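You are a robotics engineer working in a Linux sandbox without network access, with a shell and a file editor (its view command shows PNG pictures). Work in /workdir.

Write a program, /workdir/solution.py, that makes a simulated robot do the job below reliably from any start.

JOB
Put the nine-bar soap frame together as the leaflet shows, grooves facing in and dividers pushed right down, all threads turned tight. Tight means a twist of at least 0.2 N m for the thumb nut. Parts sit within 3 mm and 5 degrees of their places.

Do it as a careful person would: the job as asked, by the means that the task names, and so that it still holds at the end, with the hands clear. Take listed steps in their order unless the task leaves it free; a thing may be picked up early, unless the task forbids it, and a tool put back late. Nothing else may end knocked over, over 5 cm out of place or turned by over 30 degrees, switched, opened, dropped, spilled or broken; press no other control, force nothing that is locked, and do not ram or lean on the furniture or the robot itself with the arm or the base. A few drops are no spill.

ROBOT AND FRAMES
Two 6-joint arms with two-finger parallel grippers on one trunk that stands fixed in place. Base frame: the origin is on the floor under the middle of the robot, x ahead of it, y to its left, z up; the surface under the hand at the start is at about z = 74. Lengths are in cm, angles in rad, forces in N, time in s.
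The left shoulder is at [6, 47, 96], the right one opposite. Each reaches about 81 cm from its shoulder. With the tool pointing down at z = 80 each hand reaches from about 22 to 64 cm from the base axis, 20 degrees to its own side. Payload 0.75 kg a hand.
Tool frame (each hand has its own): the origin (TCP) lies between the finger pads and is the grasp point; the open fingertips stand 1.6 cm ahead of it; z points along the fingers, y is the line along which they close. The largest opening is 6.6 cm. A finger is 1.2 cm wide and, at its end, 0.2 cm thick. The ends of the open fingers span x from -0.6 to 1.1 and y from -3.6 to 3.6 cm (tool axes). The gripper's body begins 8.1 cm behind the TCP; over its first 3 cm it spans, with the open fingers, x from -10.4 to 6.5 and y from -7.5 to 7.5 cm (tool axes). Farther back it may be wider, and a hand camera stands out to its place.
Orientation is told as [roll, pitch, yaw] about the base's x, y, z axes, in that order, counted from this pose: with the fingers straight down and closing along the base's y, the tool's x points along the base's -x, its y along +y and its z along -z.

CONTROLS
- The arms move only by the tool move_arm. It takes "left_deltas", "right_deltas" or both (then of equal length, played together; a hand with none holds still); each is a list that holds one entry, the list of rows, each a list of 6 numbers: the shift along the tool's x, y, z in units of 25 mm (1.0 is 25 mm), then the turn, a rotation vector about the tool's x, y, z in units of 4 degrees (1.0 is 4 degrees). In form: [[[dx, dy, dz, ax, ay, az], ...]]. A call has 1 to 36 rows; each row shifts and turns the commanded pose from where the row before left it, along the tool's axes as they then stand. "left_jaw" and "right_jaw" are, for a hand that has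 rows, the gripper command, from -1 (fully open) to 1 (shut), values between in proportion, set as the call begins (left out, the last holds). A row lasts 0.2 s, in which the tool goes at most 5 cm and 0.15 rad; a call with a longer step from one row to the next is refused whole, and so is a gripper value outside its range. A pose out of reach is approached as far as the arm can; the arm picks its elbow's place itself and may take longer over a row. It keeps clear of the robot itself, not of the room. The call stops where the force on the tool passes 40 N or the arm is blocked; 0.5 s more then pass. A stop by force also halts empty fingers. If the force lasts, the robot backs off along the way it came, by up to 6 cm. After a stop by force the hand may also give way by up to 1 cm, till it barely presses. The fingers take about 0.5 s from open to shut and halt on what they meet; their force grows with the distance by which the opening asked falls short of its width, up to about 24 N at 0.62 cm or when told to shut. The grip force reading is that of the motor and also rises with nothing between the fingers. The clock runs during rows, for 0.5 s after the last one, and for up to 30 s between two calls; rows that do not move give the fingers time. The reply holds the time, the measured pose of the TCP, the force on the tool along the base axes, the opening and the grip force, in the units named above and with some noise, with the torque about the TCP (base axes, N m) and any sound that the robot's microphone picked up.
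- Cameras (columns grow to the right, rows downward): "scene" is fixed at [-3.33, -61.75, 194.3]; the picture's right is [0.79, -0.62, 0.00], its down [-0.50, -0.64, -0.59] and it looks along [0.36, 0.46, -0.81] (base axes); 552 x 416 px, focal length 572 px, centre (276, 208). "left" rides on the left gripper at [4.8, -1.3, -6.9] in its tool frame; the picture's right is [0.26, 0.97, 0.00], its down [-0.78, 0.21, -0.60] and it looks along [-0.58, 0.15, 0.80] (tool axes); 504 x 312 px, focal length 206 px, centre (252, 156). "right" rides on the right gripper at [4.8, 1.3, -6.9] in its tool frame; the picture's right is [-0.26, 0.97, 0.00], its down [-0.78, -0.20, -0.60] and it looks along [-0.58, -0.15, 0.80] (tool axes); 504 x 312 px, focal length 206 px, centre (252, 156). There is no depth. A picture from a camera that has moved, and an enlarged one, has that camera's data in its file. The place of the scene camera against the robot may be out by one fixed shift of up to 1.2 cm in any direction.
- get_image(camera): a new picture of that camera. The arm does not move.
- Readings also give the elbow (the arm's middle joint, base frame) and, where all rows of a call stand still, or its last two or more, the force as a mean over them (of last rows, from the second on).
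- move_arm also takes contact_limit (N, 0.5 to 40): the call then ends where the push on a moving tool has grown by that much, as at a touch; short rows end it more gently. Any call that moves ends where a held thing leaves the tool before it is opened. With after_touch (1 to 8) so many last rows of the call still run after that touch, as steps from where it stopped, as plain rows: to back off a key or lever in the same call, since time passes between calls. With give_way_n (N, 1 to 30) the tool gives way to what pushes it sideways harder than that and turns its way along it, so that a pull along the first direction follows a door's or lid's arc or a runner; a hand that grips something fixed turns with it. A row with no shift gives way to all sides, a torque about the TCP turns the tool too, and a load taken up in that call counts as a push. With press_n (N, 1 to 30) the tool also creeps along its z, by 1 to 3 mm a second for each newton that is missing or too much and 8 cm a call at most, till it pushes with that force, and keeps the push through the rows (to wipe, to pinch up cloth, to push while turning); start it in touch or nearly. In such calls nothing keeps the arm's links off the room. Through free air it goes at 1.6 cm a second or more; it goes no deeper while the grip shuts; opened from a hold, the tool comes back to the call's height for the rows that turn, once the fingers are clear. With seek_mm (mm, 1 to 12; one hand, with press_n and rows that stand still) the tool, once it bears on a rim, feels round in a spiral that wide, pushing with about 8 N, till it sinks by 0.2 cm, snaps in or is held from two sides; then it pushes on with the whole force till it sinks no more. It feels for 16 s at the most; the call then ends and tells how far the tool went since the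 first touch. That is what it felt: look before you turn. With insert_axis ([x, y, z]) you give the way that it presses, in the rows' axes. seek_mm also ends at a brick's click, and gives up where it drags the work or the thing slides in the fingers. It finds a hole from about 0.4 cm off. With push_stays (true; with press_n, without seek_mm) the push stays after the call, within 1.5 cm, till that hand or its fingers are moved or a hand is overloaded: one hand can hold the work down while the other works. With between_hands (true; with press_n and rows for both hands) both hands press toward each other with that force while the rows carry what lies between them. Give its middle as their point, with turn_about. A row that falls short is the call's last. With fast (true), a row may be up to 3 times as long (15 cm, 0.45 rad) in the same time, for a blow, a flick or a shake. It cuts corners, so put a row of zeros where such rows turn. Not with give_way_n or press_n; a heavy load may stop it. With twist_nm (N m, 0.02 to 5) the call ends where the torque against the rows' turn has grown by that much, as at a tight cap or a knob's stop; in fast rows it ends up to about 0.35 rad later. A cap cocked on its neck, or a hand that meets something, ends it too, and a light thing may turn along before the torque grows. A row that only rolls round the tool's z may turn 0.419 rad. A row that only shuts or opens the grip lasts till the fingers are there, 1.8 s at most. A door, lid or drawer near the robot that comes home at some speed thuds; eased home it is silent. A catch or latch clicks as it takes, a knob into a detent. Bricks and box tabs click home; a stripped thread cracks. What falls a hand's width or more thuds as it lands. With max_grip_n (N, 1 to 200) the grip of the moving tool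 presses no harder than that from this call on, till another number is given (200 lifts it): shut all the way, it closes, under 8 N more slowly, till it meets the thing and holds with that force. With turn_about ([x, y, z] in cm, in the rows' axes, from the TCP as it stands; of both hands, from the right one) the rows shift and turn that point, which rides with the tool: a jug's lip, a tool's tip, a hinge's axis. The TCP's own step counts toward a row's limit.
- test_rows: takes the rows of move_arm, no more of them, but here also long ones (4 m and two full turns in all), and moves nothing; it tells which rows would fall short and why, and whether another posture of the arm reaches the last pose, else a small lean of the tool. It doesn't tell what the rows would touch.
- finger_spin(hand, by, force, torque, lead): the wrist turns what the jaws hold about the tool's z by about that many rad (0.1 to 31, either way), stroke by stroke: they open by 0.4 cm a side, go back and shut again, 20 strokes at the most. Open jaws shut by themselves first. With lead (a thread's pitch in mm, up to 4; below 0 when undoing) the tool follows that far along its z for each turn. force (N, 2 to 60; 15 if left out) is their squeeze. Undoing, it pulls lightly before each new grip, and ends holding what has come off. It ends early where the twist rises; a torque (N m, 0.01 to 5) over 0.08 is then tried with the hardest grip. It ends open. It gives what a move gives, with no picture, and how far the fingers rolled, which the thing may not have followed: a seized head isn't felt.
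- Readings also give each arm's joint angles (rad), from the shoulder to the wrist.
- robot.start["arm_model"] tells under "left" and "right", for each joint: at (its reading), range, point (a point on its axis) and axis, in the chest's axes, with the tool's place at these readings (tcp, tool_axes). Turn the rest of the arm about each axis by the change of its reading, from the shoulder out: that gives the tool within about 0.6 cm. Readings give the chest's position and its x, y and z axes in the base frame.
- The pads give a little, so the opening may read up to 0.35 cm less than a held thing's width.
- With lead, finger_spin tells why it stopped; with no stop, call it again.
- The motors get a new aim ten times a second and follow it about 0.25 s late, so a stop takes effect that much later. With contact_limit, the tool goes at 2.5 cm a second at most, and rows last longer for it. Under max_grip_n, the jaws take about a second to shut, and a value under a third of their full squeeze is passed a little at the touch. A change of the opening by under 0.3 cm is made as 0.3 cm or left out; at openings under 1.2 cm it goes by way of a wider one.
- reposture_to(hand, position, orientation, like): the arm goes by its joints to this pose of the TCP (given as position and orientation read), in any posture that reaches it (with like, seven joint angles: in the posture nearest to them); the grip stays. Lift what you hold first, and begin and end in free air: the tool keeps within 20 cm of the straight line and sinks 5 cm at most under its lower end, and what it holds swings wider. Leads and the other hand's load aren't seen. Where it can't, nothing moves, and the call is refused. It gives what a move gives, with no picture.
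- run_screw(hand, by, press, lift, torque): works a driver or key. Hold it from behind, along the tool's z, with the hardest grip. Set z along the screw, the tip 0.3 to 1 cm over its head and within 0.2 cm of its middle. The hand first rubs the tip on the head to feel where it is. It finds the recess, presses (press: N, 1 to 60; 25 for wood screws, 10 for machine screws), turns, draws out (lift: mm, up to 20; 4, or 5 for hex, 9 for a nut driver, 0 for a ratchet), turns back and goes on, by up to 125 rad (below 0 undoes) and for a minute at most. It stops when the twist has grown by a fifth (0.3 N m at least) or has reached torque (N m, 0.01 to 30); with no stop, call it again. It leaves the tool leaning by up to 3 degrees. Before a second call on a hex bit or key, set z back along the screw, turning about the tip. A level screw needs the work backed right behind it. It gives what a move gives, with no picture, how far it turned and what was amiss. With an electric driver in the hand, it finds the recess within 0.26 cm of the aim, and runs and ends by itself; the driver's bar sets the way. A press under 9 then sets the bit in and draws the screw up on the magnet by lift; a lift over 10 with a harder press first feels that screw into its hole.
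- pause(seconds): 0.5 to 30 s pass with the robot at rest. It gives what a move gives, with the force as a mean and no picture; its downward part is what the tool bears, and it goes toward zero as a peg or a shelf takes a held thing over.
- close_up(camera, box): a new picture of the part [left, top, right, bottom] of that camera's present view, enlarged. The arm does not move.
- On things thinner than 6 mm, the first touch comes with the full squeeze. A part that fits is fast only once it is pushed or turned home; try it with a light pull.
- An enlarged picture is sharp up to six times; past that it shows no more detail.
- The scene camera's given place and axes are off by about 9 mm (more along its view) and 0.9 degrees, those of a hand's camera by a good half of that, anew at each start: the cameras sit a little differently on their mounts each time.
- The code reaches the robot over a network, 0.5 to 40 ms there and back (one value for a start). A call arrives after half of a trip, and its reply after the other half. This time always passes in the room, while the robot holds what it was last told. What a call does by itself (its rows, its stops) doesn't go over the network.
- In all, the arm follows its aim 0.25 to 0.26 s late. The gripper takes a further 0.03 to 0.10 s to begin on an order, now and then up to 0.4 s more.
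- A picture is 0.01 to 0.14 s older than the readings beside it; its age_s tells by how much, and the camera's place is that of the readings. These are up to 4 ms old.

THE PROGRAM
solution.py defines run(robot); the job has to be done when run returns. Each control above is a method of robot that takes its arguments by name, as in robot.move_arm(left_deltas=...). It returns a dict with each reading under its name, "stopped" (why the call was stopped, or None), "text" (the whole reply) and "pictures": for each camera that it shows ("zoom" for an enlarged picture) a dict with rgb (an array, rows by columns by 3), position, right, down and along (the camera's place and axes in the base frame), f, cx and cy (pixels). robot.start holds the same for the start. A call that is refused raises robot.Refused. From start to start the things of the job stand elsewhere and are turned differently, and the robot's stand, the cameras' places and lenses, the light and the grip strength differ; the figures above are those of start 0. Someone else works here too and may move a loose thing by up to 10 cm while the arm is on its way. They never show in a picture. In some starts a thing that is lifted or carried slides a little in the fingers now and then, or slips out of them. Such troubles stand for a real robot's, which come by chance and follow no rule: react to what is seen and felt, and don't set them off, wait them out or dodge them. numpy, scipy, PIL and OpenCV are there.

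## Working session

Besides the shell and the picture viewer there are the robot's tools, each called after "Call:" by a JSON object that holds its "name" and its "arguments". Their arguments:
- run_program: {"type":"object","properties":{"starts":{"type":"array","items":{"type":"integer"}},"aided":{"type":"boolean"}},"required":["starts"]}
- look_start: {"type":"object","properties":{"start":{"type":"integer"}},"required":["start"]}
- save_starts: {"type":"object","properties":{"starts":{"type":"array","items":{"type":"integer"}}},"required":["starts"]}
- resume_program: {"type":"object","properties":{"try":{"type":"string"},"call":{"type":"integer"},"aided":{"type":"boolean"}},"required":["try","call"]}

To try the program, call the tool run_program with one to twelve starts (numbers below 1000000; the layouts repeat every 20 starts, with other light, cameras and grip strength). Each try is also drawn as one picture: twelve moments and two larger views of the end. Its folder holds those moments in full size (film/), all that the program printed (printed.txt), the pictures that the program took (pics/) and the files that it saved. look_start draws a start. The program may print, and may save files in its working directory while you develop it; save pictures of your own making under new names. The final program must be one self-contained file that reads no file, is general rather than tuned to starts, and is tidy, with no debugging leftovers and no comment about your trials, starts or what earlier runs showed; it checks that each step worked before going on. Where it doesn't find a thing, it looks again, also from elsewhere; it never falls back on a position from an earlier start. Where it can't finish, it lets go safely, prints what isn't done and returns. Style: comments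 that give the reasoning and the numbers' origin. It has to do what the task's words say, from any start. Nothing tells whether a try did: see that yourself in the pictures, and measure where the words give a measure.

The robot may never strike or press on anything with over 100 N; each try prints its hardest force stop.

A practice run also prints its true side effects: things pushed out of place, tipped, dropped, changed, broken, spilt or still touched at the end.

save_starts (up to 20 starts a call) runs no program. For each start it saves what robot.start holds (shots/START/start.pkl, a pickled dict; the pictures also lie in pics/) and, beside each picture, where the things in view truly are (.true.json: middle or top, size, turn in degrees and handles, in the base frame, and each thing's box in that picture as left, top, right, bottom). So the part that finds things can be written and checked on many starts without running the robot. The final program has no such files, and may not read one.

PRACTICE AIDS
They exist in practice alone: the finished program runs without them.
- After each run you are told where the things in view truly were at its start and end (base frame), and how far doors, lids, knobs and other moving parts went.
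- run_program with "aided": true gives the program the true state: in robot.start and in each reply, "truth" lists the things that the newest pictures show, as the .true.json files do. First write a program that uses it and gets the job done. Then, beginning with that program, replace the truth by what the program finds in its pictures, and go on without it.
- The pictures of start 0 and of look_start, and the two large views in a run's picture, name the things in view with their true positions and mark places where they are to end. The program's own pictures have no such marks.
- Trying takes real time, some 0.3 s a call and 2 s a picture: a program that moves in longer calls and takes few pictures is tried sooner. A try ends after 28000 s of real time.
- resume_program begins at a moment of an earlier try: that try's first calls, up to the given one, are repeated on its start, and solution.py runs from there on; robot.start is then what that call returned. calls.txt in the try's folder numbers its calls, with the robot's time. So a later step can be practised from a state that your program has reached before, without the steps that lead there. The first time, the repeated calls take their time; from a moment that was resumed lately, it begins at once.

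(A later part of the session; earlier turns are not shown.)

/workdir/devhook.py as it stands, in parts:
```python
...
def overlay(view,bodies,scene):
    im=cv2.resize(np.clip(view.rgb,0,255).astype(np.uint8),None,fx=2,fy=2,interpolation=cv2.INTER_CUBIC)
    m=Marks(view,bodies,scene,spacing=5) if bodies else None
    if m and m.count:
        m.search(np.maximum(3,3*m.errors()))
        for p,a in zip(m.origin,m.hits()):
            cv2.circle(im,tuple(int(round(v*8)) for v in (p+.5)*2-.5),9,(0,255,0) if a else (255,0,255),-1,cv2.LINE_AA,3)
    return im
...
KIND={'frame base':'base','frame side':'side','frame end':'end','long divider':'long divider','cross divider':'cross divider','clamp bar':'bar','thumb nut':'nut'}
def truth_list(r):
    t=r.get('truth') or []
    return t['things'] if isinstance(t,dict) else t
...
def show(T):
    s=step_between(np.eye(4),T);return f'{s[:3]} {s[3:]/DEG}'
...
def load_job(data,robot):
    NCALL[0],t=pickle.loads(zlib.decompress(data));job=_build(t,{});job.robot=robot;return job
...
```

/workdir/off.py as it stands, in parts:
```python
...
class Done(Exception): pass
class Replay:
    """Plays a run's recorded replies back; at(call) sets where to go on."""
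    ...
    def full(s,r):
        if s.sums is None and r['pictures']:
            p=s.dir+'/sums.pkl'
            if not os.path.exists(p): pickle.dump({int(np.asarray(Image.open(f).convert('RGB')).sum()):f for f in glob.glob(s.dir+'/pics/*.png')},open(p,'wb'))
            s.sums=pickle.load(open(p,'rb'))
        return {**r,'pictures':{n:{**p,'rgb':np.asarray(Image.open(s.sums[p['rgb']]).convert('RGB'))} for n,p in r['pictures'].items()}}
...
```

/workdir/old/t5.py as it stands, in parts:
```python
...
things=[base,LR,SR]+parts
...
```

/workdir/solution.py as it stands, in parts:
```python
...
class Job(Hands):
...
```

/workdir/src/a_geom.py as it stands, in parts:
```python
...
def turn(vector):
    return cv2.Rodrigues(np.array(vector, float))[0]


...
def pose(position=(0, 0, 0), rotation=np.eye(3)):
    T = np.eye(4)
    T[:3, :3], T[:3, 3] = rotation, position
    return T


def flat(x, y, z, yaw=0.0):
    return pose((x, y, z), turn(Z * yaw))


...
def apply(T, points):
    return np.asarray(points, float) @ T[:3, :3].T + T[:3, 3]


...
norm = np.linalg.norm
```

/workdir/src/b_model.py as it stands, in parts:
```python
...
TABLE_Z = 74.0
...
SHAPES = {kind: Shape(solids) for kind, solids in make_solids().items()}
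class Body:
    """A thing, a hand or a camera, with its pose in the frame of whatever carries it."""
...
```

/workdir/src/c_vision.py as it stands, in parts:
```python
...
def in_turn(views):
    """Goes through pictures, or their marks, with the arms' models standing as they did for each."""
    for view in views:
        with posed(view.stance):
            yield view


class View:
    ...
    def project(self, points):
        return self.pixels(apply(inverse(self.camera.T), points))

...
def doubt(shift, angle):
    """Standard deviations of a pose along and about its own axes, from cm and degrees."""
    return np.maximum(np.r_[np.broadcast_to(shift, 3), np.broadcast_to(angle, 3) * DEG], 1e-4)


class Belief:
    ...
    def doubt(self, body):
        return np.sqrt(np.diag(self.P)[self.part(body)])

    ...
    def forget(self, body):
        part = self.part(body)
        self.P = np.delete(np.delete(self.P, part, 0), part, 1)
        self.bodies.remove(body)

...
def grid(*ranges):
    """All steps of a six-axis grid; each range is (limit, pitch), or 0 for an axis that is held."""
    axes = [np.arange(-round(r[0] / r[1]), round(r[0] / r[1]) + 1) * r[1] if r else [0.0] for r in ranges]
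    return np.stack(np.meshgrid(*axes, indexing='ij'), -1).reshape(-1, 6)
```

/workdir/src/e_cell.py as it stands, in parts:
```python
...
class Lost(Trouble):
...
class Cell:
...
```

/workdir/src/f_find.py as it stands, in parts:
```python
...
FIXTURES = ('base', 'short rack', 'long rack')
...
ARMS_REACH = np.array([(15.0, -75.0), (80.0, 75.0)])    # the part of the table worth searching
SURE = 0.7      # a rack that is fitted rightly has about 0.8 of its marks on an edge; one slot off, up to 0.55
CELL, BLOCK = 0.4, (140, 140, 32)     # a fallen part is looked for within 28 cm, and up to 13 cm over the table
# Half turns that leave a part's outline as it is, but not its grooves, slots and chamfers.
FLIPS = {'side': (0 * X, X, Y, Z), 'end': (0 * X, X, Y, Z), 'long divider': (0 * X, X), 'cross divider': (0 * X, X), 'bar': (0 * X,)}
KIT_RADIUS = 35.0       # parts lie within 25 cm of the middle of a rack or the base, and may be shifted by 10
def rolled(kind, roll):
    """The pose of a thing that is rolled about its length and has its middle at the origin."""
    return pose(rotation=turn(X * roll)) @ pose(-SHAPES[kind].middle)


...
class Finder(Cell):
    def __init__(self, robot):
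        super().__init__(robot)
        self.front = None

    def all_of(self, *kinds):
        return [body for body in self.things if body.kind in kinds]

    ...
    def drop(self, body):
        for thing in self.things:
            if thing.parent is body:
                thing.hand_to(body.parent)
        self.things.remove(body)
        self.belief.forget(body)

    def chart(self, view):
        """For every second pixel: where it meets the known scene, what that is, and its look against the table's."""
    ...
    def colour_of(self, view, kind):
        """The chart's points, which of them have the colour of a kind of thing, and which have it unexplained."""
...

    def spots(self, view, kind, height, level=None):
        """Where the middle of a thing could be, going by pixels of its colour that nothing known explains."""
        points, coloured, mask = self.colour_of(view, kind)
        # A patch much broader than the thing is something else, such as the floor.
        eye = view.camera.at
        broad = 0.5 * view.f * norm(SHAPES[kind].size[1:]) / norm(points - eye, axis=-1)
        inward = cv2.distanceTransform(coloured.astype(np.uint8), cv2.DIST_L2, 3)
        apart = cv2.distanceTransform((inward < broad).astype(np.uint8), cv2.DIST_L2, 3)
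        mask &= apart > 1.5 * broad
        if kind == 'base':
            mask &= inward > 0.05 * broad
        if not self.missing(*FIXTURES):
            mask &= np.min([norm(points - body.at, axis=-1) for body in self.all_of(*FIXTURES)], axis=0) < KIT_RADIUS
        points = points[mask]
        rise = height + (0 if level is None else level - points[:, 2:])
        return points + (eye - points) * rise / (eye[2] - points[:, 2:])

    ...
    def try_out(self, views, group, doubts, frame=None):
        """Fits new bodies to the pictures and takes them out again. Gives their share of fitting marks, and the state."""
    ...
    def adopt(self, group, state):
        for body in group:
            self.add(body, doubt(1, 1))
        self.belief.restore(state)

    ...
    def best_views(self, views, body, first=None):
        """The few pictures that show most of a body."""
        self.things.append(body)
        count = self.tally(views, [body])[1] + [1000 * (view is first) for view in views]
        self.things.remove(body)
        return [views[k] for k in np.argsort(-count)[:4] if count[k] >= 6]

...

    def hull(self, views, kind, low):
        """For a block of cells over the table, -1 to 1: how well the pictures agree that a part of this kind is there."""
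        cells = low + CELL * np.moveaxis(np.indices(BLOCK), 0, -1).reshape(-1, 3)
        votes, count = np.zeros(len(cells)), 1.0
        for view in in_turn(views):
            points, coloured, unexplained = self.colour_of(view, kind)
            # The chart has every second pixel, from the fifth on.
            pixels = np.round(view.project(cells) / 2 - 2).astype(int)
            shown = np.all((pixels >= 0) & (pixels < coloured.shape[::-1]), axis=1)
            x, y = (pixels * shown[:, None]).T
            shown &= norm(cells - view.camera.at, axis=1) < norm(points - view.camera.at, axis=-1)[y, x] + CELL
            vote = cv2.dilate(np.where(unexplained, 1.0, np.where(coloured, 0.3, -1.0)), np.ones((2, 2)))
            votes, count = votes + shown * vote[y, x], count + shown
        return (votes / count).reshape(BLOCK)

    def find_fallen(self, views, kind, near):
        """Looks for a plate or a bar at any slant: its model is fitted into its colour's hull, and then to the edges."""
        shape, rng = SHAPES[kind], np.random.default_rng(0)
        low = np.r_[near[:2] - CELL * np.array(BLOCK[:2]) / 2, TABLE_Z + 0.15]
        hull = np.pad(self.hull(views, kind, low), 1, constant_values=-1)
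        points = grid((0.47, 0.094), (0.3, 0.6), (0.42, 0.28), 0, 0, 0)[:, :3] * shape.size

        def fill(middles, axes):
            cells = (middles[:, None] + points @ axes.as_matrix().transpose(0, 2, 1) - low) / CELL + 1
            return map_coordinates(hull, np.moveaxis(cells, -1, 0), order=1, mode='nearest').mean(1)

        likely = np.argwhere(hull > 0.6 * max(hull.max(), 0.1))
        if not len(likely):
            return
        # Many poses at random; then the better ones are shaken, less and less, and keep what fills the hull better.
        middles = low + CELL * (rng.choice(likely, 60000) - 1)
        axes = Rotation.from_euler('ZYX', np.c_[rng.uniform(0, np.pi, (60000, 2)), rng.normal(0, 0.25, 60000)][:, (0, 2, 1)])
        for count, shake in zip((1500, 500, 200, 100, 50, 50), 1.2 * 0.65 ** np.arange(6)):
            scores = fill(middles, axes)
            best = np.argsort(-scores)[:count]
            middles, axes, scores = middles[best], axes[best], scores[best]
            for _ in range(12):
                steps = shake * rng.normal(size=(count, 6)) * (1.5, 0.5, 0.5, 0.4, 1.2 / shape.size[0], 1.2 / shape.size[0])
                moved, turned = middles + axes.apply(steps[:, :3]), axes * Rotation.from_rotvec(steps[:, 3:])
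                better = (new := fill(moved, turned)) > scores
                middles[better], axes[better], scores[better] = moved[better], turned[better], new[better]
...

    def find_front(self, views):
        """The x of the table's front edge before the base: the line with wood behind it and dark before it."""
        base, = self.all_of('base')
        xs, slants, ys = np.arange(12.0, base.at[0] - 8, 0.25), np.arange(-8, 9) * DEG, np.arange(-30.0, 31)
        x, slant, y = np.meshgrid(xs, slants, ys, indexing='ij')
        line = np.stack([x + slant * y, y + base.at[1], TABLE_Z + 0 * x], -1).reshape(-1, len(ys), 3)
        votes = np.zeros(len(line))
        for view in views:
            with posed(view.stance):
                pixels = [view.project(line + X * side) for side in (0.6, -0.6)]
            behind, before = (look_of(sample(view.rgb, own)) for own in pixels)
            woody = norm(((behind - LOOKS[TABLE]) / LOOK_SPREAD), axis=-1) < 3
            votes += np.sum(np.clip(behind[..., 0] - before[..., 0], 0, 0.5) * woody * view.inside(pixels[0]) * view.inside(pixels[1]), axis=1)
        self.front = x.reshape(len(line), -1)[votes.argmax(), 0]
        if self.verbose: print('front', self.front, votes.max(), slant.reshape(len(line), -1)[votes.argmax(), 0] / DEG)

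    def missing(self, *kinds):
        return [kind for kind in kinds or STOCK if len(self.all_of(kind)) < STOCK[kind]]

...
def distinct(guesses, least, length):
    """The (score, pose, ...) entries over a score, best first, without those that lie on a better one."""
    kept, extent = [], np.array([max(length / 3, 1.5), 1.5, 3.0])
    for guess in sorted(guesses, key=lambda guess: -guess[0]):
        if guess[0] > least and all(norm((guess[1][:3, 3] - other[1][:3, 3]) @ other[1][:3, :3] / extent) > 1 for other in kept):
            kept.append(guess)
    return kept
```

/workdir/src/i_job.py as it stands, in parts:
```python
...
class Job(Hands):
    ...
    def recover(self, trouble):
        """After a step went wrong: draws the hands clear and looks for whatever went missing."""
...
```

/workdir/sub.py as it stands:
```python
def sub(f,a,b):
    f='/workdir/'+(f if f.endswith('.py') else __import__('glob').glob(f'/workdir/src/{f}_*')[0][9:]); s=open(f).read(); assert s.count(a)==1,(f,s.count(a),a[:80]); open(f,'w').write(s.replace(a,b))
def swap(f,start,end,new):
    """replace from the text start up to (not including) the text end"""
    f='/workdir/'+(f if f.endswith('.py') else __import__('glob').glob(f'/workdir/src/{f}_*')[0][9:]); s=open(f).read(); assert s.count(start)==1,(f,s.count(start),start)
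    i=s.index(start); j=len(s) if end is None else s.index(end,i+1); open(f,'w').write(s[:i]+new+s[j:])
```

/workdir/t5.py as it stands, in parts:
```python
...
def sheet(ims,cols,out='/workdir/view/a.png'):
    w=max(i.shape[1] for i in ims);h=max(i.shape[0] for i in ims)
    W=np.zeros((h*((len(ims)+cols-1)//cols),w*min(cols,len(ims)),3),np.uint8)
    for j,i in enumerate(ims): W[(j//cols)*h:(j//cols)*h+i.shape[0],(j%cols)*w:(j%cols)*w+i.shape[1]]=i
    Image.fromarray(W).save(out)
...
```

```bash
cd /workdir && sed -n 301,600p src/i_job.py; cat devhook.py
```

```text
    def push_home(self, arm, seat):
        """Lowers the held part along its guides and pushes it down. Gives whether it got there.

        If one end catches, the part turns between the fingertips and wedges, some 2 cm short and 0.5 cm to one side.
        """
        part = arm.held
        if part.kind == 'nut':
            self.line(arm, self.over(arm, seat, 0.5), 0.5)
            return True
        self.line(arm, self.over(arm, seat, -0.4), 0.7)
        if self.off_seat(part, seat)[:, 2].min() < 1.0:
            # The arm is a spring of 3 to 20 N per cm, by its posture: aiming 1.3 cm deeper is a firm, safe push.
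            self.play({arm: [arm.joints_for(self.over(arm, seat, -depth)) for depth in (0.8, 1.3, 1.3, 1.3, 0.6, 0.0)]})
        self.note('down', self.off_seat(part, seat).ravel())
        if np.abs(self.off_seat(part, seat)).max() > 0.35:
            self.measure(part, 2.5)
            self.note('down seen', self.off_seat(part, seat).ravel())
        return np.abs(self.off_seat(part, seat)[:, 2]).max() < 0.35

    def insert(self, arm, seat):
        """Brings the held part into its seat. Where it catches, it is drawn out and lined up anew."""
        part, entry = arm.held, ENTRY[arm.held.kind]
        # A wall has guides on its outer side only, and its foot can catch on them; so it enters a little farther in.
        way_in = seat @ pose(0.12 * Y * (part.kind in WALLS))
        arm.goal = self.over(arm, seat, 0)
        self.travel(arm, arm.within_reach(self.over(arm, seat, entry + 3.0)))
        guides = apply(self.base.T @ pose(entry * Z) @ seat, part.shape.corners)
        self.stand_by(self.other(arm), guides, [self.over(arm, seat, height) for height in (entry + 0.7, entry + 3.0, 0)])
        for _ in range(4):
            self.line_up(arm, way_in)
            if self.enter(arm, way_in) and self.push_home(arm, seat):
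                return
            self.line(arm, shifted(arm.hand.T, (entry + 1.5 - self.off_seat(part, seat)[:, 2].min()) * Z), 1.0)
        raise Trouble(f'the {part.kind} does not go down between its guides')

    def book(self, part):
        """Notes a part as fitted if it sits in a free seat. A nut stands 0.6 cm high till it is turned down."""
        for k, seat in enumerate(SEATS[part.kind]):
            own = min((seat, seat @ HALF_TURN), key=lambda T: np.abs(self.off_seat(part, T)).max())
            miss = self.off_seat(part, own)
            if (self.seated[part.kind][k] is None and part.T[2, 2] > 0.98 and np.abs(miss[:, :2]).max() < 0.3
                    and np.abs(miss[:, 2]).max() < (1.0 if part.kind == 'nut' else 0.3)):
                self.note('seated', part.kind, miss.ravel(), truth_near(self, part))
                self.seated[part.kind][k] = part
                part.hand_to(self.base)
                if part.kind != 'nut':
                    # Its guides hold it to within a millimetre, which makes it a landmark for the next parts.
                    part.local = seat
                    self.belief.reset(part, doubt((0.06, 0.04, 0.02), (0.7, 0.1, 0.2)))
                return True
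        return False

    def fit_next(self, kind):
        """Brings one more part of a kind to a free seat, or at least a step nearer to it."""
        base = self.base
        # A part that lies in or on the frame would be in the way of the others, so it comes first.
        parts = [part for part in self.loose(kind) if self.holder(part)] or [
            part for part in self.loose(kind) if np.all(np.abs(apply(inverse(base.T), part.middle)[:2]) < base.shape.high[:2])
        ] or self.loose(kind)
        starts = [(part, part.T) for part in parts]
        free = [k for k, part in enumerate(self.seated[kind]) if part is None]
        goals, relays = [base.T @ SEATS[kind][k] for k in free], [base.T @ T for T in RELAYS.get(kind, ())]
        relays = [T for T in relays if gap([Body(kind, shifted(T, 0.3 * Z))], self.loose(kind)) > 0.5]
        plan = direct = self.cheapest(starts, goals, self.arms)
        for arm, T in itertools.product(self.arms, relays):
            first = self.cheapest(starts, [T], [arm]) if plan.cost > RELAY_COST + 1.0 else NO_PLAN
            if first.cost + RELAY_COST < plan.cost:
                onward = min((self.cheapest([(Body(kind), first.goal)], goals, [next_arm]) for next_arm in self.arms), key=cost_of)
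                plan = min(plan, first._replace(cost=first.cost + RELAY_COST + onward.cost), key=cost_of)
        if plan.cost == np.inf:
            return self.stow(parts[0], []) if self.holder(parts[0]) else self.turn_upright(parts, goals + relays)
        arm, part, seat = plan.arm, plan.part, inverse(base.T) @ plan.goal
        self.note('plan', kind, arm.name, round(plan.cost, 1), plan is direct, show(plan.grip.T))
        self.pick(plan)
        if plan is not direct:
            return self.put_down(arm, base.T @ seat, base)
        self.insert(arm, seat)
        self.let_go(arm, base)
        part.put(base.T @ seat @ pose(0.6 * Z * (kind == 'nut')))
        self.belief.reset(part, doubt((0.1, 0.1, 0.25), (1.5, 1.0, 0.4)))
        if not self.measure(part, 0.0):
            raise Lost(part)
        if not self.book(part):
            raise Trouble(f'the {kind} does not sit in its place: {self.off_seat(part, seat)}')

    def strokes_for(self, arm, nut):
        """For each lean of the hand, the longest clockwise stroke with a nut on its stud: (cost, arm, grip, angles).

        Upright, the wrist gives nearly a full turn. At a far stud the hand has to lean, which leaves a part of one.
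        """
        strokes = []
        for lean in np.outer((0, 8, 16, 23, 30, 36, 42), (DEG, -DEG)).ravel()[1:]:
            grip, runs, last = Grip(0.65 * Z, -Z, Y, lean, 2.6, 0), [[]], np.zeros(6)
            for angle in -np.arange(72) * 10 * DEG:
                U = flat(*nut.at, angle) @ grip.T
                q, fits = arm.joints_for(U), strain(arm, U) < 1.5
                runs += [[]] * bool(not fits or np.abs(q - last).max() > 0.6)
                runs[-1], last = runs[-1] + [angle] * bool(fits), q
            angles = max(runs, key=len)
            if len(angles) > 3:
                strokes.append((-(len(angles) - 1) * (1 - 1.3 * lean ** 2), arm, grip, angles))
        return strokes

    def is_tight(self, nut):
        """Whether the wrist has felt a nut tight: once by a wide margin, or three times by a smaller one.

        A reading is good to about 0.03 N m. Between 0.25 and 0.6 N m, by the nut's angle, the fingers slip round it.
        """
        twists = np.sort(self.twists.get(nut, []) + [0.0] * 3)
        return twists[-1] > TIGHT + 0.15 or twists[-3] > TIGHT + 0.05

    def tighten(self, nut, seat):
        """Runs a nut down its stud, stroke by stroke, till the wrist feels it tight."""
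        base = self.base
        for _, arm, grip, angles in sorted((own for arm in self.arms for own in self.strokes_for(arm, nut)), key=cost_of):
            if all(self.room(arm, nut, flat(*nut.at, angle), grip) > 0.1 for angle in angles[::3]):
                break
        else:
            raise Trouble('no hand can turn the nut on this stud')
        first, last, upright = angles[0], angles[-1], -grip.T[2, 2]
        height, turned, angle = np.clip(self.off_seat(nut, seat)[0, 2], 0, 0.65), 0.0, first
        self.note('tighten', arm.name, show(grip.T), round(first - last, 2), height)

        def at(angle, lift=0.0):
            sunk = min(turned * PITCH / (2 * np.pi), height)
            return flat(*apply(base.T, seat[:3, 3] + (height - sunk + lift) * Z), angle) @ grip.T

        def arc(start, end, pace, lift=0.0):
            return [arm.joints_for(at(angle, lift)) for angle in np.linspace(start, end, int(abs(end - start) / pace) + 2)[1:]]

        arm.goal = at(first)
        self.travel(arm, arm.within_reach(at(first, 4.0)), {arm: WIDEST})
        self.stand_by(self.other(arm), nut.corners, [at(angle) for angle in np.linspace(first, last, 9)])
        if not self.measure(nut) and nut not in self.twists:
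            raise Lost(nut)
        self.line(arm, at(first), 1.0, {arm: grip.opening})
        while not self.is_tight(nut) and turned < MOST_TURNING:
            self.settle(arm, at(angle))
            self.shut_on(arm, nut, grip)
            twists, walked = self.twists.setdefault(nut, []), 0.0
            # Fingers that slip round a snug nut walk off it sideways, and have to take hold anew in time.
            while not self.is_tight(nut) and angle > last + 0.05 and walked < 0.35:
                # Once the nut bears, the twist grows by up to 0.5 N m per rad; so it is read after every short piece.
                bears = max(twists[-6:], default=0.0) > 0.1
                piece = min(0.2 if bears else max((height - 0.18) * 2 * np.pi / PITCH - turned, 0.7), angle - last)
                aims = arm.aims_along(arc(angle, angle - piece, 0.3 if first - last > 5.0 else 0.15, -0.1))[:-1]
                if self.play({arm: aims}, rest=0, fast=True) or arm.width < 2.0:
                    raise Trouble('the fingers came off the nut')
                angle, turned = angle - piece, turned + piece
                twists.append((-arm.torque @ arm.hand.T[:3, 2] - WRIST_FRICTION * (upright > 0.98)) / upright)
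                walked = abs(step_between(at(angle), arm.hand.T)[0]) * (bears or twists[-1] > 0.1)
                if bears or twists[-1] > 0.1: self.note('twist', round(turned, 1), round(twists[-1], 2), arm.width, show(inverse(at(angle)) @ arm.hand.T))
            self.play({arm: [arm.q]}, {arm: grip.opening}, rest=2)
            if not self.is_tight(nut):
                if angle < last + 0.6:
                    self.follow({arm: arc(angle, first, 0.3)}, fast=True)
                    angle = first
                self.belief.loosen(base, NUDGED * (0.5, 0.5, 0, 0, 0, 0.5) * (3 if walked else 1))
                self.belief.loosen(nut, doubt((0.01, 0.01, 0.1), (0.1, 0.1, 15.0)))
                self.fit(list(filter(None, [self.picture(self.other(arm).camera, base.corners)])))
        self.back_off(arm, grip.opening)
        nut.local = seat @ pose(max(height - turned * PITCH / (2 * np.pi), 0) * Z)
        self.belief.reset(nut, doubt((0.03, 0.03, 0.25), (0.5, 0.5, 15.0)))
        self.belief.loosen(base, NUDGED * (2, 2, 0, 0, 0, 2))
        self.measure(nut, 0.0)
        self.note('tight', round(turned, 1), np.sort(self.twists[nut])[-3:], self.off_seat(nut, seat)[0], truth_near(self, nut))
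        if not self.is_tight(nut) or self.off_seat(nut, seat)[0, 2] > 0.3:
            del self.twists[nut][:]
            raise Trouble(f'after {turned:.0f} rad the nut is not tight on its bar')
        self.tight.append(nut)

    def next_step(self):
        """Does the first thing that is still to be done; False when nothing is."""
        for arm in self.arms:
            arm.goal = None
        if self.front is None or self.surveys < 2 and self.missing() and not any(self.seated['side']):
            self.survey()
            return True
        if not any(self.seated['side']) and not any(part.parent is self.base or self.holder(part) for part in self.all_of('side')):
            goal, in_way = self.place_for_base()
            self.note('base goal', goal is not None and show(goal), in_way)
            in_way = [arm.held for arm in self.arms if arm.held] or in_way
            if in_way:
                self.stow(in_way[0], self.way_of_base(self.base.T if goal is None else goal))
                return True
            if goal is not None:
                self.pull_base(goal)
                return True
        for kind in ORDER:
            if None in self.seated[kind]:
                if self.loose(kind):
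                    self.fit_next(kind)
                else:
                    self.survey()
                    if not self.loose(kind):
                        raise Trouble(f'a {kind} is nowhere to be seen')
                return True
        for nut, seat in zip(self.seated['nut'], SEATS['nut']):
            if nut not in self.tight:
                self.tighten(nut, seat)
                return True
        return False

    def draw_clear(self):
        """Lifts the hands out of whatever they were at. Gives the parts that have slipped out of them."""
        self.call('pause', seconds=1.0)
        slipped = []
        for arm in self.arms:
            if self.has_slipped(arm):
                arm.held.hand_to(None)
                slipped, arm.held = slipped + [arm.held], None
        low = [arm for arm in self.arms if arm.hand.at[2] < TABLE_Z + 13]
        for arm in low:
            arm.aim = arm.q
            if not arm.held:
                self.jaws(arm, min(arm.width + 1.2, WIDEST))
        for arm in low:
            if arm.held:
                self.line(arm, arm.within_reach(shifted(arm.hand.T, 6.0 * Z)), 1.0)
            else:
                self.back_off(arm, arm.width)
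        return slipped

    def recover(self, trouble):
        """After a step went wrong: draws the hands clear and looks for whatever went missing."""
        for arm in self.arms:
            arm.failures += [] if arm.goal is None else [arm.goal]
            arm.goal = None
        lost = self.draw_clear() + ([trouble.part] if isinstance(trouble, Lost) else [])
        # The fault may also lie in what has been learnt about the arms and the cameras.
        self.distrust(0.3 if any(part.kind == 'base' for part in lost) else 0.08)
        for part in dict.fromkeys(lost):
            if not self.holder(part) and part in self.things:
                self.relocate(part)
        for part in self.loose(*ORDER):
            if not self.holder(part):
                self.book(part)

    def progress(self):
        return len(self.tight) + sum(part is not None for parts in self.seated.values() for part in parts)

    def work(self):
        """Works through the steps. Gives the last trouble if MOST_TRIES steps in a row have added nothing to the frame."""
        pending, last, tries, reached = None, None, 0, 0
        while tries < MOST_TRIES:
            try:
                if pending:
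                    handled, pending = pending, None
                    self.recover(handled)
                if not self.next_step():
                    return None
                self.checkpoint()
            except Trouble as trouble:
                self.note('TROUBLE', trouble)
                pending, last, tries = trouble, trouble, tries + 1
            tries, reached = (tries + 1 if self.progress() <= reached else 0), max(reached, self.progress())
        return last or Trouble('the parts could not be brought nearer to their places')

    def withdraw(self):
        """Puts down whatever is still in a hand, and draws both arms back."""
        for attempt in range(4):
            with contextlib.suppress(Trouble):
                self.draw_clear()
                for arm in self.arms:
                    if arm.held and attempt == 0:
                        self.stow(arm.held, [])
                    if arm.held:
                        self.lay_down(arm)
                for arm in self.arms:
                    self.park(arm)
                return

    def undone(self):
        return [f'{parts.count(None)} {kind}(s) not in place' for kind, parts in self.seated.items() if None in parts] + [
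            f'{STOCK["nut"] - len(self.tight)} nut(s) not tight'] * (len(self.tight) < STOCK['nut'])


def do_job(job):
    trouble = job.work()
    job.withdraw()
    print(f'Not done: {", ".join(job.undone())}. Last trouble: {trouble}.' if trouble else 'The frame is together and all nuts are tight.')


# ---- development only ----
import pickle, time, os, base64, zlib, traceback
T0=time.time();NCALL=[0]
np.set_printoptions(suppress=True,linewidth=200,precision=2)
def overlay(view,bodies,scene):
    im=cv2.resize(np.clip(view.rgb,0,255).astype(np.uint8),None,fx=2,fy=2,interpolation=cv2.INTER_CUBIC)
    m=Marks(view,bodies,scene,spacing=5) if bodies else None
    if m and m.count:
        m.search(np.maximum(3,3*m.errors()))
        for p,a in zip(m.origin,m.hits()):
            cv2.circle(im,tuple(int(round(v*8)) for v in (p+.5)*2-.5),9,(0,255,0) if a else (255,0,255),-1,cv2.LINE_AA,3)
    return im
_call=Cell.call
TRUTH={}
def lean_reply(r): return {**{a:b for a,b in r.items() if a!='pictures'},'pictures':{n:{**p,'rgb':int(np.asarray(p['rgb']).sum())} for n,p in (r.get('pictures') or {}).items()}}
def record(control,k,r):
    if not OFFLINE:
        with open('replies.pkl','ab') as f: pickle.dump((NCALL[0],control,k,lean_reply(r)),f)
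OFFLINE=False
def call(self,control,**k):
    NCALL[0]+=1;r=_call(self,control,**k);record(control,k,r);self.last={**getattr(self,'last',{}),**{a:b for a,b in r.items() if a!='pictures'}}
    if r.get('stopped'): say('stopped:',r['stopped'])
    for line in r.get('text','').split('\n'):
        if 'sound' in line.lower() or 'heard' in line.lower(): say('TEXT',line[:200])
    return r
Cell.call=call
LOGF=open('log.txt','w')
def say(*a): print(f'[{NCALL[0]} {time.time()-T0:.0f}s]',*a,file=LOGF,flush=True)
Cell.note=lambda self,*a:say(*a)
Cell.verbose=False
_fit=Cell.fit
def fit(self,views,subjects=()):
    r=_fit(self,views,subjects)
    for view in in_turn(views):
        im=overlay(view,self.things,self.scene)
        cv2.putText(im,f'{getattr(view,"n",0)} {self.cameras[view.camera]} '+' '.join(f'{b.kind}:{v[0]:.2f}/{v[1]:.2f}/{v[2]}' for b,v in r.items()),(5,22),0,.75,(255,255,0),2)
        n=getattr(view,'n',NCALL[0]);cv2.imwrite(f'o{n:04d}.jpg',im[...,::-1],[1,80])
    return r
Cell.fit=fit
_picture=Cell.picture
def picture(self,*a):
    v=_picture(self,*a)
    if v: v.n=NCALL[0]
    return v
Cell.picture=picture
KIND={'frame base':'base','frame side':'side','frame end':'end','long divider':'long divider','cross divider':'cross divider','clamp bar':'bar','thumb nut':'nut'}
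def truth_list(r):
    t=r.get('truth') or []
    return t['things'] if isinstance(t,dict) else t
def truth_near(c,part):
    ts=[t for t in truth_list(c.last) if KIND.get(t['name'])==part.kind]
    if not ts: return ''
    t=min(ts,key=lambda t:norm(part.middle-t['centre']));return f"TRUE {t['centre']} y{t['yaw']} t{t['tilt']}"
def show(T):
    s=step_between(np.eye(4),T);return f'{s[:3]} {s[3:]/DEG}'
Body.__repr__=lambda b:b.kind
def _flat(o,memo):
    if id(o) in memo: return ('ref',memo[id(o)])
    if isinstance(o,Shape): return ('shape',[k for k,v in SHAPES.items() if v is o][0])
    if type(o).__name__ in('Body','Linkage','Arm','Belief','View','Job','Grip'):
        memo[id(o)]=len(memo);i=memo[id(o)]
        return ('obj',type(o).__name__,i,[(k,_flat(v,memo)) for k,v in o.__dict__.items() if k not in('robot','rgb','blurred','last')])
    if isinstance(o,(list,tuple)): return (type(o).__name__,[_flat(v,memo) for v in o])
    if isinstance(o,dict): return ('dict',[(_flat(k,memo),_flat(v,memo)) for k,v in o.items()])
    return ('raw',o)
def _build(t,memo):
    if t[0]=='ref': return memo[t[1]]
    if t[0]=='shape': return SHAPES[t[1]]
    if t[0]=='obj':
        o=memo[t[2]]=object.__new__(globals()[t[1]])
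        for k,v in t[3]: o.__dict__[k]=_build(v,memo)
        return o
    if t[0] in('list','tuple'): return {'list':list,'tuple':tuple}[t[0]](_build(v,memo) for v in t[1])
    if t[0]=='dict': return {_build(k,memo):_build(v,memo) for k,v in t[1]}
    return t[1]
def checkpoint(self):
    open(f'ck{NCALL[0]:04d}.bin','wb').write(zlib.compress(pickle.dumps((NCALL[0],_flat(self,{})))));say('checkpoint t',self.last.get('t'))
Job.checkpoint=checkpoint
def load_job(data,robot):
    NCALL[0],t=pickle.loads(zlib.decompress(data));job=_build(t,{});job.robot=robot;return job
RESUME=None
def run(robot):
    record('start',{},robot.start)
    try:
        if RESUME: job=load_job(base64.b64decode(RESUME),robot)
        else:
            job=Job(robot)
        (globals().get('experiment') or do_job)(job)
    except Exception:
        say(traceback.format_exc()[-900:])
    say('end');print(open('log.txt').read()[-150:])
```

```bash
cd /workdir && cat sub.py off.py t13.py t12.py dry.py t5.py; ls runs | tail -30
```

```text
def sub(f,a,b):
    f='/workdir/'+(f if f.endswith('.py') else __import__('glob').glob(f'/workdir/src/{f}_*')[0][9:]); s=open(f).read(); assert s.count(a)==1,(f,s.count(a),a[:80]); open(f,'w').write(s.replace(a,b))
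def swap(f,start,end,new):
    """replace from the text start up to (not including) the text end"""
    f='/workdir/'+(f if f.endswith('.py') else __import__('glob').glob(f'/workdir/src/{f}_*')[0][9:]); s=open(f).read(); assert s.count(start)==1,(f,s.count(start),start)
    i=s.index(start); j=len(s) if end is None else s.index(end,i+1); open(f,'w').write(s[:i]+new+s[j:])
# offline: load a checkpoint as `job`
import glob,os,sys
_src=''.join(open(f).read() for f in sorted(glob.glob(os.environ.get('SRC','/workdir/src')+'/[a-y]_*.py')))+open('/workdir/devhook.py').read().replace("open('log.txt','w')","sys.stdout")
exec(compile(_src,'sol','exec'))
def ck(run,call): return load_job(open(glob.glob(f'/workdir/runs/*{run}*/ck{call:04d}.bin')[0],'rb').read(),None)
OFFLINE=True
from PIL import Image
class Done(Exception): pass
class Replay:
    """Plays a run's recorded replies back; at(call) sets where to go on."""
    def __init__(s,run):
        s.dir=sorted(glob.glob(f'/workdir/runs/*{run}*'))[-1];s.log={};f=open(s.dir+'/replies.pkl','rb');s.sums=None;s.stop=1e9
        while True:
            try: e=pickle.load(f)
            except EOFError: break
            s.log[e[0] if e[1]!='start' else 'start']=e
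    def full(s,r):
        if s.sums is None and r['pictures']:
            p=s.dir+'/sums.pkl'
            if not os.path.exists(p): pickle.dump({int(np.asarray(Image.open(f).convert('RGB')).sum()):f for f in glob.glob(s.dir+'/pics/*.png')},open(p,'wb'))
            s.sums=pickle.load(open(p,'rb'))
        return {**r,'pictures':{n:{**p,'rgb':np.asarray(Image.open(s.sums[p['rgb']]).convert('RGB'))} for n,p in r['pictures'].items()}}
    @property
    def start(s): return s.full(s.log['start'][3])
    def __getattr__(s,n):
        def f(**k):
            e=s.log.get(NCALL[0])
            if not e or e[1]!=n or NCALL[0]>s.stop: raise Done(f'{NCALL[0]}: asked {n}, recorded {e and e[1]}')
            return s.full(e[3])
        return f
def again(run,call=0,stop=1e9):
    """The job as at a checkpoint, with a robot that replays the run; overlays go to /tmp/ov."""
    r=Replay(run);r.stop=stop;os.makedirs('/tmp/ov',exist_ok=True);os.chdir('/tmp/ov');os.system('rm -f /tmp/ov/*')
    if not call: NCALL[0]=0;return Job(r)
    return load_job(open(f'{r.dir}/ck{call:04d}.bin','rb').read(),r)
def cks(run): return [int(f[-8:-4]) for f in sorted(glob.glob(f'/workdir/runs/*{run}*/ck*.bin'))]
Replay.Refused=ZeroDivisionError
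def upgrade(j):
    if not hasattr(j,'twists'): j.twists={}
    if not hasattr(j,'trunk'):
        for a in j.arms: a.turret=Body('turret',a.shoulder);a.goal=None;a.failures=[]
        j.trunk=[Body('platform')]+[a.turret for a in j.arms];j.backdrop=[Body('floor',flat(j.front,0,74))]
# t13.py run trouble-call ...: relocation with the hull finder only
from off import *
import off
for a in sys.argv[1:]:
    run,c=a.split(':');r=Replay(run);os.chdir('/tmp/ov');j=load_job(open(f'{r.dir}/tr{int(c):04d}.bin','rb').read(),r)
    def stock(s,views):
        Cell.verbose=True;t0=time.time()
        f=s.find_fallen(views,j.lost.kind,j.lost.middle);print('took',time.time()-t0)
        if f: print(round(f[0],2))
        for t in truth_list(s.last):
            if KIND.get(t['name'])==j.lost.kind: print(t['centre'],t['yaw'],t['tilt'])
        Cell.verbose=False
        raise Done()
    Job.take_stock=stock;Job.refind=lambda *a:0
    try: j.recover(Lost(j.lost))
    except Done as e: print(e)
# t12.py run ck: replays one step with the run's code, saves the state at its trouble, then recovers verbosely
from off import *
import off
run,c=sys.argv[1],int(sys.argv[2])
j=again(run,c)
try: j.next_step()
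except Trouble as e:
    print('TROUBLE',e);j.lost=getattr(e,'part',None);j.checkpoint();os.system(f'cp /tmp/ov/ck{NCALL[0]:04d}.bin {j.robot.dir}/tr{NCALL[0]:04d}.bin')
    if "-v" not in sys.argv: sys.exit()
    Cell.verbose=True
    j.recover(e)
    for p in j.loose(*ORDER[:1]): print(p,p.middle,p.T[:3,:3])
# kinematic dry run of the whole job on true layouts: dry.py [-v] layouts...
from off import *
import json
def truth_things(start):
    seen={}
    for c in ['scene','left','right']:
        for t in json.load(open(f'/workdir/shots/{start%20}/pics/000_{c}.true.json'))['things']: seen[(t['name'],tuple(t['centre']))]=t
    return list(seen.values())
def world(start):
    ts=[t for t in truth_things(start) if t['name'] in KIND];out=[];racks={}
    for rk,k in(('long rack','long divider'),('short rack','cross divider')):
        ds=[t for t in ts if t['name']==k];m=np.mean([t['centre'] for t in ds],0)
        racks[rk]=Body(rk,flat(m[0],m[1],74,ds[0]['yaw']*DEG)@pose((0,.2,0)));out.append(racks[rk])
    for t in ts:
        k=KIND[t['name']];tilt=t['tilt']*DEG if t['tilt']!=180 else 0
        opts=[Body(k,flat(*t['centre'],t['yaw']*DEG+(np.pi if k in('side','end') else 0)+y)@rolled(k,s*tilt)) for s in(1,-1) for y in ((0,np.pi/2) if k=='nut' else (0,))]
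        b=max(opts,key=lambda b:gap([b],list(racks.values()),True))
        if k in PLATES: b.hand_to(racks['long rack' if k in('side','long divider') else 'short rack'])
        out.append(b)
    return out
import off;off.PITCH=5.0;off.MOST_TRIES=12
class Dry(Job):
    def __init__(s,st):
        class R: start=pickle.load(open(f'/workdir/shots/{st%20}/start.pkl','rb'))
        super().__init__(R);s.surveys=9;s.last={};s.out=[];s.moves=0;s.touch=None
        for b in world(st): s.add(b,doubt(.01,.01))
        s.first_yaw=yaw_of(s.base.T);racks=s.all_of('long rack','short rack');s.front=s.all_of('short rack')[0].at[0]-19.9
        s.keep_off[0].put(flat(s.front,0,74));s.keep_off+=[Body('leaflet',flat(s.front+41,np.mean([r.at[1] for r in racks]),74))]
    def note(s,*a):
        if a[0] in('plan','TROUBLE','handover','tighten','HIT','base at') or V: s.out.append(' '.join(map(str,a)))
    def checkpoint(s): pass
    def call(s,*a,**k): return {}
    def settle(s,arm,T,within=0): s.follow({arm:[arm.joints_for(T)]})
    def play(s,aims,widths=(),rest=1,fast=False):
        s.moves+=1
        for arm,w in dict(widths).items(): arm.stand(arm.q,w)
        for arm,own in aims.items():
            if own:
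                arm.stand(own[-1],arm.width);arm.aim=own[-1]
            arm.torque=-.5*arm.hand.T[:3,2]
    def follow(s,paths,widths=(),fast=False):
        for arm,path in paths.items():
            g=min(arm.gap_at(q,[b for b in s.obstacles if b.kind!='nut' and not(arm.held and (b.kind.endswith('rack') or s.base in b.chain()))],dict(widths).get(arm),table=not arm.held) for q in path)
            if g<-.05 and len(paths)==1: s.note('HIT',round(g,1),sys._getframe(2).f_code.co_name,sys._getframe(3).f_code.co_name)
        super().follow(paths,widths,fast)
    def shut_on(s,arm,part,grip): arm.stand(arm.q,grip.width)
    def picture(s,*a): return None
    def fit(s,*a,**k): return {}
    def judge(s,*a): return Support(1,1,100)
    def faces_right_way(s,*a): return True
    def measure(s,*a): return Support(1,1,100)
    def survey(s): pass
V='-v' in sys.argv
if __name__=='__main__':
  for st in [int(a) for a in sys.argv[1:] if a[0]!='-']:
    t0=time.time();j=Dry(st);MOST_TRIES=12
    try: j.work()
    except Exception: j.out.append(traceback.format_exc()[-500:])
    costs=[l.split(' [')[0].split() for l in j.out if l.startswith('plan')]
    print(st,'done',j.progress(),'moves',j.moves,f'{time.time()-t0:.0f}s',j.base.at[:2],round(yaw_of(j.base.T)/DEG),'over',round(j.front-j.base.corners[:,0].min(),1),' '.join(c[1][0]+c[-3][0].upper()+c[-2]+('' if c[-1]=='True' else '>') for c in costs),flush=True)
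    for l in dict.fromkeys(j.out):
        if V or l.startswith(('TROUBLE','HIT','Trace','handover')) or 'Error' in l: print('   ',l[:500 if 'Error' in l else 150])
# offline survey test: t5.py [-v] starts...
from off import *
from dry import truth_things
import off
class Fake:
    Refused=ZeroDivisionError
    def __init__(s,start,log): s.start=start;s.log=log;s.i=0
    def __getattr__(s,n):
        def f(**k):
            s.i+=1;return s.log[s.i-1]
        return f
def load(st):
    p=f'/workdir/snaps/survey{st}.pkl'
    if os.path.exists(p): return pickle.load(open(p,'rb'))
    old=glob.glob(f'/workdir/runs/01[78]_start{st}/survey.pkl')
    if old:
        start,log=pickle.load(open(old[0],'rb'))
    else:
        r=Replay(f'_start{st}');start=r.start;log=[];n=1
        while sum(e[0]=='get_image' for e in log)<12 and r.log[n][1]!='close_up':
            log.append((r.log[n][1],r.log[n][2],r.full(r.log[n][3])));n+=1
            if sum(e[1].get('camera')=='scene' for e in log)==2: break
    pickle.dump((start,log),open(p,'wb'));return start,log
def replay(st,verbose=False):
    start,log=load(st)
    r=Fake(start,[e[2] for e in log]);c=Job(r);c.verbose=verbose;views=[];cams={v:k for k,v in c.cameras.items()}
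    while r.i<len(log):
        n,k,rep=log[r.i]
        if n=='get_image':
            v=c.picture(cams[k['camera']])
            views.insert(0,v) if k['camera']=='scene' else views.append(v)
        else: c.call(n)
    return c,views
def report(st,c):
    ts=truth_things(st);out=[];es=[]
    for b in c.things:
        cand=[t for t in ts if KIND.get(t['name'])==b.kind]
        if not cand: continue
        t=min(cand,key=lambda t:norm(b.middle-t['centre']));e=norm(b.middle-t['centre']);es.append(e)
        tilt=np.arccos(abs(b.T[2,2]))/DEG;tt=min(t['tilt'],180-t['tilt'])
        if e>1.0 or abs(tilt-tt)>5: out.append(f'{b.kind} err {e:.1f} tilt {tilt:.0f}/{tt}')
    return f'err {np.median(es or [9]):.2f} missing {c.missing()} {out or ""}'
def shares(c,views):
    h,n=c.tally(views,c.things)
    return ' '.join(f'{c.cameras[v.camera][0]}{a/max(b,1)*100:.0f}' for v,a,b in zip(views,h,n))
def sheet(ims,cols,out='/workdir/view/a.png'):
    w=max(i.shape[1] for i in ims);h=max(i.shape[0] for i in ims)
    W=np.zeros((h*((len(ims)+cols-1)//cols),w*min(cols,len(ims)),3),np.uint8)
    for j,i in enumerate(ims): W[(j//cols)*h:(j//cols)*h+i.shape[0],(j%cols)*w:(j%cols)*w+i.shape[1]]=i
    Image.fromarray(W).save(out)
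ALL=[20,21,23,24,25,26,27,28,29,30,31,32,34,35,37,38,41,43,45,49,60,63,64,65,68,69,72,79]
Cell.fit=off._fit
if __name__=='__main__':
  os.makedirs('/tmp/ov',exist_ok=True);os.chdir('/tmp/ov')
  sts=[int(a) for a in sys.argv[1:] if a[0]!='-'] or (ALL[::2] if '-a' in sys.argv else ALL[1::2] if '-b' in sys.argv else ALL)
  if '-v' not in sys.argv: Cell.note=lambda *a:0
  for st in sts:
    c,views=replay(st,'-v' in sys.argv);t0=time.time()
    c.take_stock(views)
    print(st,f'{time.time()-t0:.0f}s',shares(c,views),report(st,c),flush=True)
  if '-v' in sys.argv: sheet([cv2.resize(overlay(v,c.things,c.scene),None,fx=.5,fy=.5,interpolation=cv2.INTER_AREA) for v in in_turn(views)],4)
027_start45
027_start49
028_start60
028_start63
028_start64
028_start65
028_start68
028_start69
028_start72
028_start79
029_start83
029_start84
029_start88
029_start89
029_start91
029_start93
029_start95
029_start99
030_start100
030_start101
030_start102
030_start104
030_start105
030_start106
030_start107
030_start109
030_start110
030_start111
030_start114
030_start117
```

```bash
cd /workdir && cat > /tmp/p.py <<'E'
from sub import *
sub('f',"CELL, BLOCK = 0.4, (140, 140, 32)     # a fallen part is looked for within 28 cm, and up to 13 cm over the table\n",
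"CELL = 0.4      # a fallen part is looked for in a grid this fine, up to 13 cm over the table\n")
swap('f',"    def hull(self","    def find_front",'''    def hull(self, views, kind, low):
        """For a block of cells over the table, -1 to 1: how well the pictures agree that a part of this kind is there."""
        block = ((np.r_[ARMS_REACH[1], TABLE_Z + 13.0] - low) / CELL).astype(int)
        cells = (low + CELL * np.moveaxis(np.indices(block), 0, -1).reshape(-1, 3)).astype(np.float32)
        near = np.flatnonzero(self.near_kit(cells))
        cells, votes, count = cells[near], 0.0, 1.0
        for view in in_turn(views):
            points, coloured, unexplained = self.colour_of(view, kind)
            # The chart has every second pixel, from the fifth on.
            pixels = np.round(view.project(cells) / 2 - 2).astype(int)
            shown = np.all((pixels >= 0) & (pixels < coloured.shape[::-1]), axis=1)
            x, y = (pixels * shown[:, None]).T
            shown &= norm(cells - view.camera.at, axis=1) < norm(points - view.camera.at, axis=-1)[y, x] + CELL
            vote = cv2.dilate(np.where(unexplained, 1.0, np.where(coloured, 0.3, -1.0)), np.ones((2, 2)))
            votes, count = votes + shown * vote[y, x], count + shown
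        hull = np.full(block, -1.0)
        hull.flat[near] = np.where(count > 2, votes / count, np.minimum(votes / count, 0))
        return hull

    def find_fallen(self, views, kind):
        """Trials for a plate or a bar at any slant: its model is fitted into its colour's hull, and then to the edges."""
        shape, rng, low = SHAPES[kind], np.random.default_rng(0), np.r_[ARMS_REACH[0], TABLE_Z + 0.15]
        hull = np.pad(self.hull(views, kind, low), 1, constant_values=-1)
        points = grid((0.47, 0.094), (0.3, 0.6), (0.42, 0.28), 0, 0, 0)[:, :3] * shape.size

        def fill(middles, axes):
            cells = (middles[:, None] + points @ axes.as_matrix().transpose(0, 2, 1) - low) / CELL + 1
            return map_coordinates(hull, np.moveaxis(cells, -1, 0), order=1, mode='nearest').mean(1)

        likely = np.argwhere(hull > 0.6 * max(hull.max(), 0.1))
        if not len(likely):
            return []
        # Many poses at random; then the better ones are shaken, less and less, and keep what fills the hull better.
        middles = low + CELL * (rng.choice(likely, 60000) - 1)
        axes = Rotation.from_euler('ZYX', np.c_[rng.uniform(0, np.pi, (60000, 2)), rng.normal(0, 0.25, 60000)][:, (0, 2, 1)])
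        for count, shake in zip((1500, 500, 200, 100, 50, 50), 1.2 * 0.65 ** np.arange(6)):
            scores = fill(middles, axes)
            best = np.argsort(-scores)[:count]
            middles, axes, scores = middles[best], axes[best], scores[best]
            for _ in range(12):
                steps = shake * rng.normal(size=(count, 6)) * (1.5, 0.5, 0.5, 0.4, 1.2 / shape.size[0], 1.2 / shape.size[0])
                moved, turned = middles + axes.apply(steps[:, :3]), axes * Rotation.from_rotvec(steps[:, 3:])
                better = (new := fill(moved, turned)) > scores
                middles[better], axes[better], scores[better] = moved[better], turned[better], new[better]
        trials = []
        for score, T in distinct([(score, pose(middle, R)) for score, middle, R in zip(scores, middles, axes.as_matrix())], 0.1, 0)[:3]:
            if self.verbose: print('  hull', kind, round(score, 2), show(T))
            for flip in FLIPS[kind]:
                body = Body(kind, T @ pose(rotation=turn(np.pi * flip)) @ rolled(kind, 0))
                showing = self.best_views(views, body)
                share, *found = self.try_out(showing, [body], [doubt((0.7, 0.3, 0.3), (10, 2.5, 2.5))], T)
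                # A wall's top and foot differ only by chamfers; but a fall seldom swaps its ends or stands it on its head.
                trials.append((share + 0.03 * (self.heading.get(kind, 0 * X) @ body.T[:3, 0] + body.T[2, 2] - 2), *found))
        return trials

''')
sub('f',"""        if not self.missing(*FIXTURES):
            mask &= np.min([norm(points - body.at, axis=-1) for body in self.all_of(*FIXTURES)], axis=0) < KIT_RADIUS
        points = points[mask]""","""        points = points[mask & self.near_kit(points)]""")
sub('f',"    def spots(self, view","""    def near_kit(self, points):
        if self.missing(*FIXTURES):
            return np.full(points.shape[:-1], True)
        return np.min([norm(points - body.at, axis=-1) for body in self.all_of(*FIXTURES)], axis=0) < KIT_RADIUS

    def spots(self, view""")
sub('f',"        self.front = None\n","        self.front = None\n        self.heading = {}       # which way the part of each kind that was lost last pointed\n")
sub('f',"        self.things.remove(body)\n        self.belief.forget(body)\n\n    def chart","        self.heading[body.kind] = body.T[:3, 0]\n        self.things.remove(body)\n        self.belief.forget(body)\n\n    def chart")
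E
python3 - < /tmp/p.py
cat > t13.py <<'E'
# t13.py run:trouble-call ...: relocation with the hull finder only
from off import *
import off
from t5 import sheet
for a in [a for a in sys.argv[1:] if a[0]!='-']:
    run,c=a.split(':');r=Replay(run);os.chdir('/tmp/ov');j=load_job(open(f'{r.dir}/tr{int(c):04d}.bin','rb').read(),r);j.heading={}
    def stock(s,views):
        Cell.verbose='-v' in sys.argv;t0=time.time()
        f=s.find_fallen(views,j.lost.kind);print('took',time.time()-t0)
        print([round(t[0],2) for t in f])
        if f:
            f=max(f,key=cost_of);print(f[0]);s.adopt(*f[1:]);print(f[1][0].middle,f[1][0].T[:3,:3])
        for t in truth_list(s.last):
            if KIND.get(t['name'])==j.lost.kind: print(t['centre'],t['yaw'],t['tilt'])
        Cell.verbose=False
        sheet([cv2.resize(overlay(v,s.things,s.scene),None,fx=.7,fy=.7,interpolation=cv2.INTER_AREA) for v in in_turn(views)],2)
        raise Done()
    Job.take_stock=stock;Job.refind=lambda *a:0
    try: j.recover(Lost(j.lost))
    except Done as e: print(e)
E
export OPENBLAS_NUM_THREADS=1; python3 t13.py 030_start102:144 030_start111:128; python3 t13.py -v 030_start117:99
```

```text
took 5.092491626739502
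[np.float64(-0.06), np.float64(0.45), np.float64(0.53), np.float64(0.71)]
0.7109799388914929
[46.07 -2.13 80.48] [[-0.01 -1.    0.01]
 [-0.98  0.01 -0.18]
 [ 0.18 -0.01 -0.98]]
[46.5, -2.4, 80.3] -91.0 10
[30.4, -2.2, 77.9] 89.0 0

took 3.7646093368530273
[np.float64(0.54), np.float64(0.84), np.float64(0.72), np.float64(0.71)]
0.8392248496027848
[46.51 -3.44 80.51] [[ 0.02 -1.   -0.01]
 [ 0.98  0.02  0.17]
 [-0.17 -0.01  0.99]]
[46.4, -3.3, 80.4] -91.0 10
[30.2, -2.9, 77.9] 89.0 0

took 0.8349320888519287
[]
[54.8, 31.9, 77.1] -91.0 0
[31.2, -2.5, 80.4] 89.0 9
```

View /workdir/view/a.png

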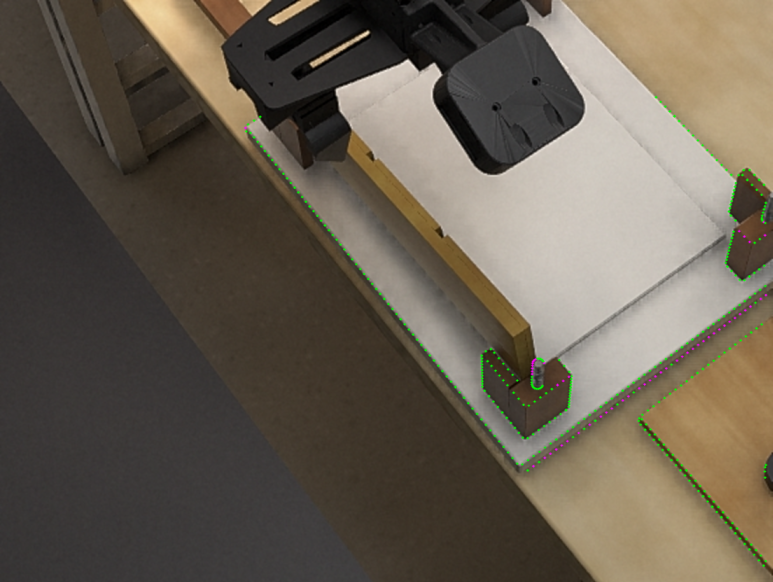

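```bash
cd /workdir && sed -n 1,60p runs/030_start117/log.txt | cut -c1-170 | grep -n -A22 "TROUBLE" | head -50; sed -n 95,125p runs/030_start117/calls.txt | cut -c1-120
```

```text
48:[99 428s] TROUBLE a side is not where it was
49-[106 444s] relocated side ['side']
50-[110 526s] relocated side ['side']
51-[116 703s] relocated side ['side']
52-[136 821s] found []
53-[136 822s] checkpoint t 314.4
54-[136 823s] base goal False []
55-[136 825s] plan side left 0.3 True [-0.35  0.    4.25] [180.   0.   0.]
56-[138 835s] judged {base: array([ 0.88,  0.77, 57.  ]), side: array([  0.86,   0.78, 139.  ])}
57-[139 836s] grooves [np.float64(35.5), np.float64(44.0)]
58-[141 838s] judged {base: array([ 0.82,  0.73, 76.  ]), side: array([  0.85,   0.84, 173.  ])}
59-[144 840s] shut side 1.03 [-0.04  0.01  0.04] [-0.   -0.04  0.19]
60:[147 847s] TROUBLE the left arm has no clear way to [31. -2. 87.]
95 194.1 s move_arm
96 195.9 s move_arm
97 195.9 s close_up
98 195.9 s close_up
99 196.0 s close_up
100 200.2 s pause
101 201.5 s move_arm
102 202.9 s move_arm
103 204.8 s move_arm
104 206.6 s move_arm
105 211.9 s move_arm
106 211.9 s close_up
107 217.5 s move_arm
108 217.5 s get_image
109 221.8 s move_arm
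110 221.8 s close_up
111 250.3 s move_arm
112 250.4 s get_image
113 253.2 s move_arm
114 253.2 s get_image
115 258.9 s move_arm
116 258.9 s close_up
117 289.0 s get_image
118 289.0 s get_image
119 292.0 s move_arm
120 292.1 s get_image
121 295.1 s move_arm
122 295.1 s get_image
123 295.1 s get_image
124 297.8 s move_arm
125 297.8 s get_image
```

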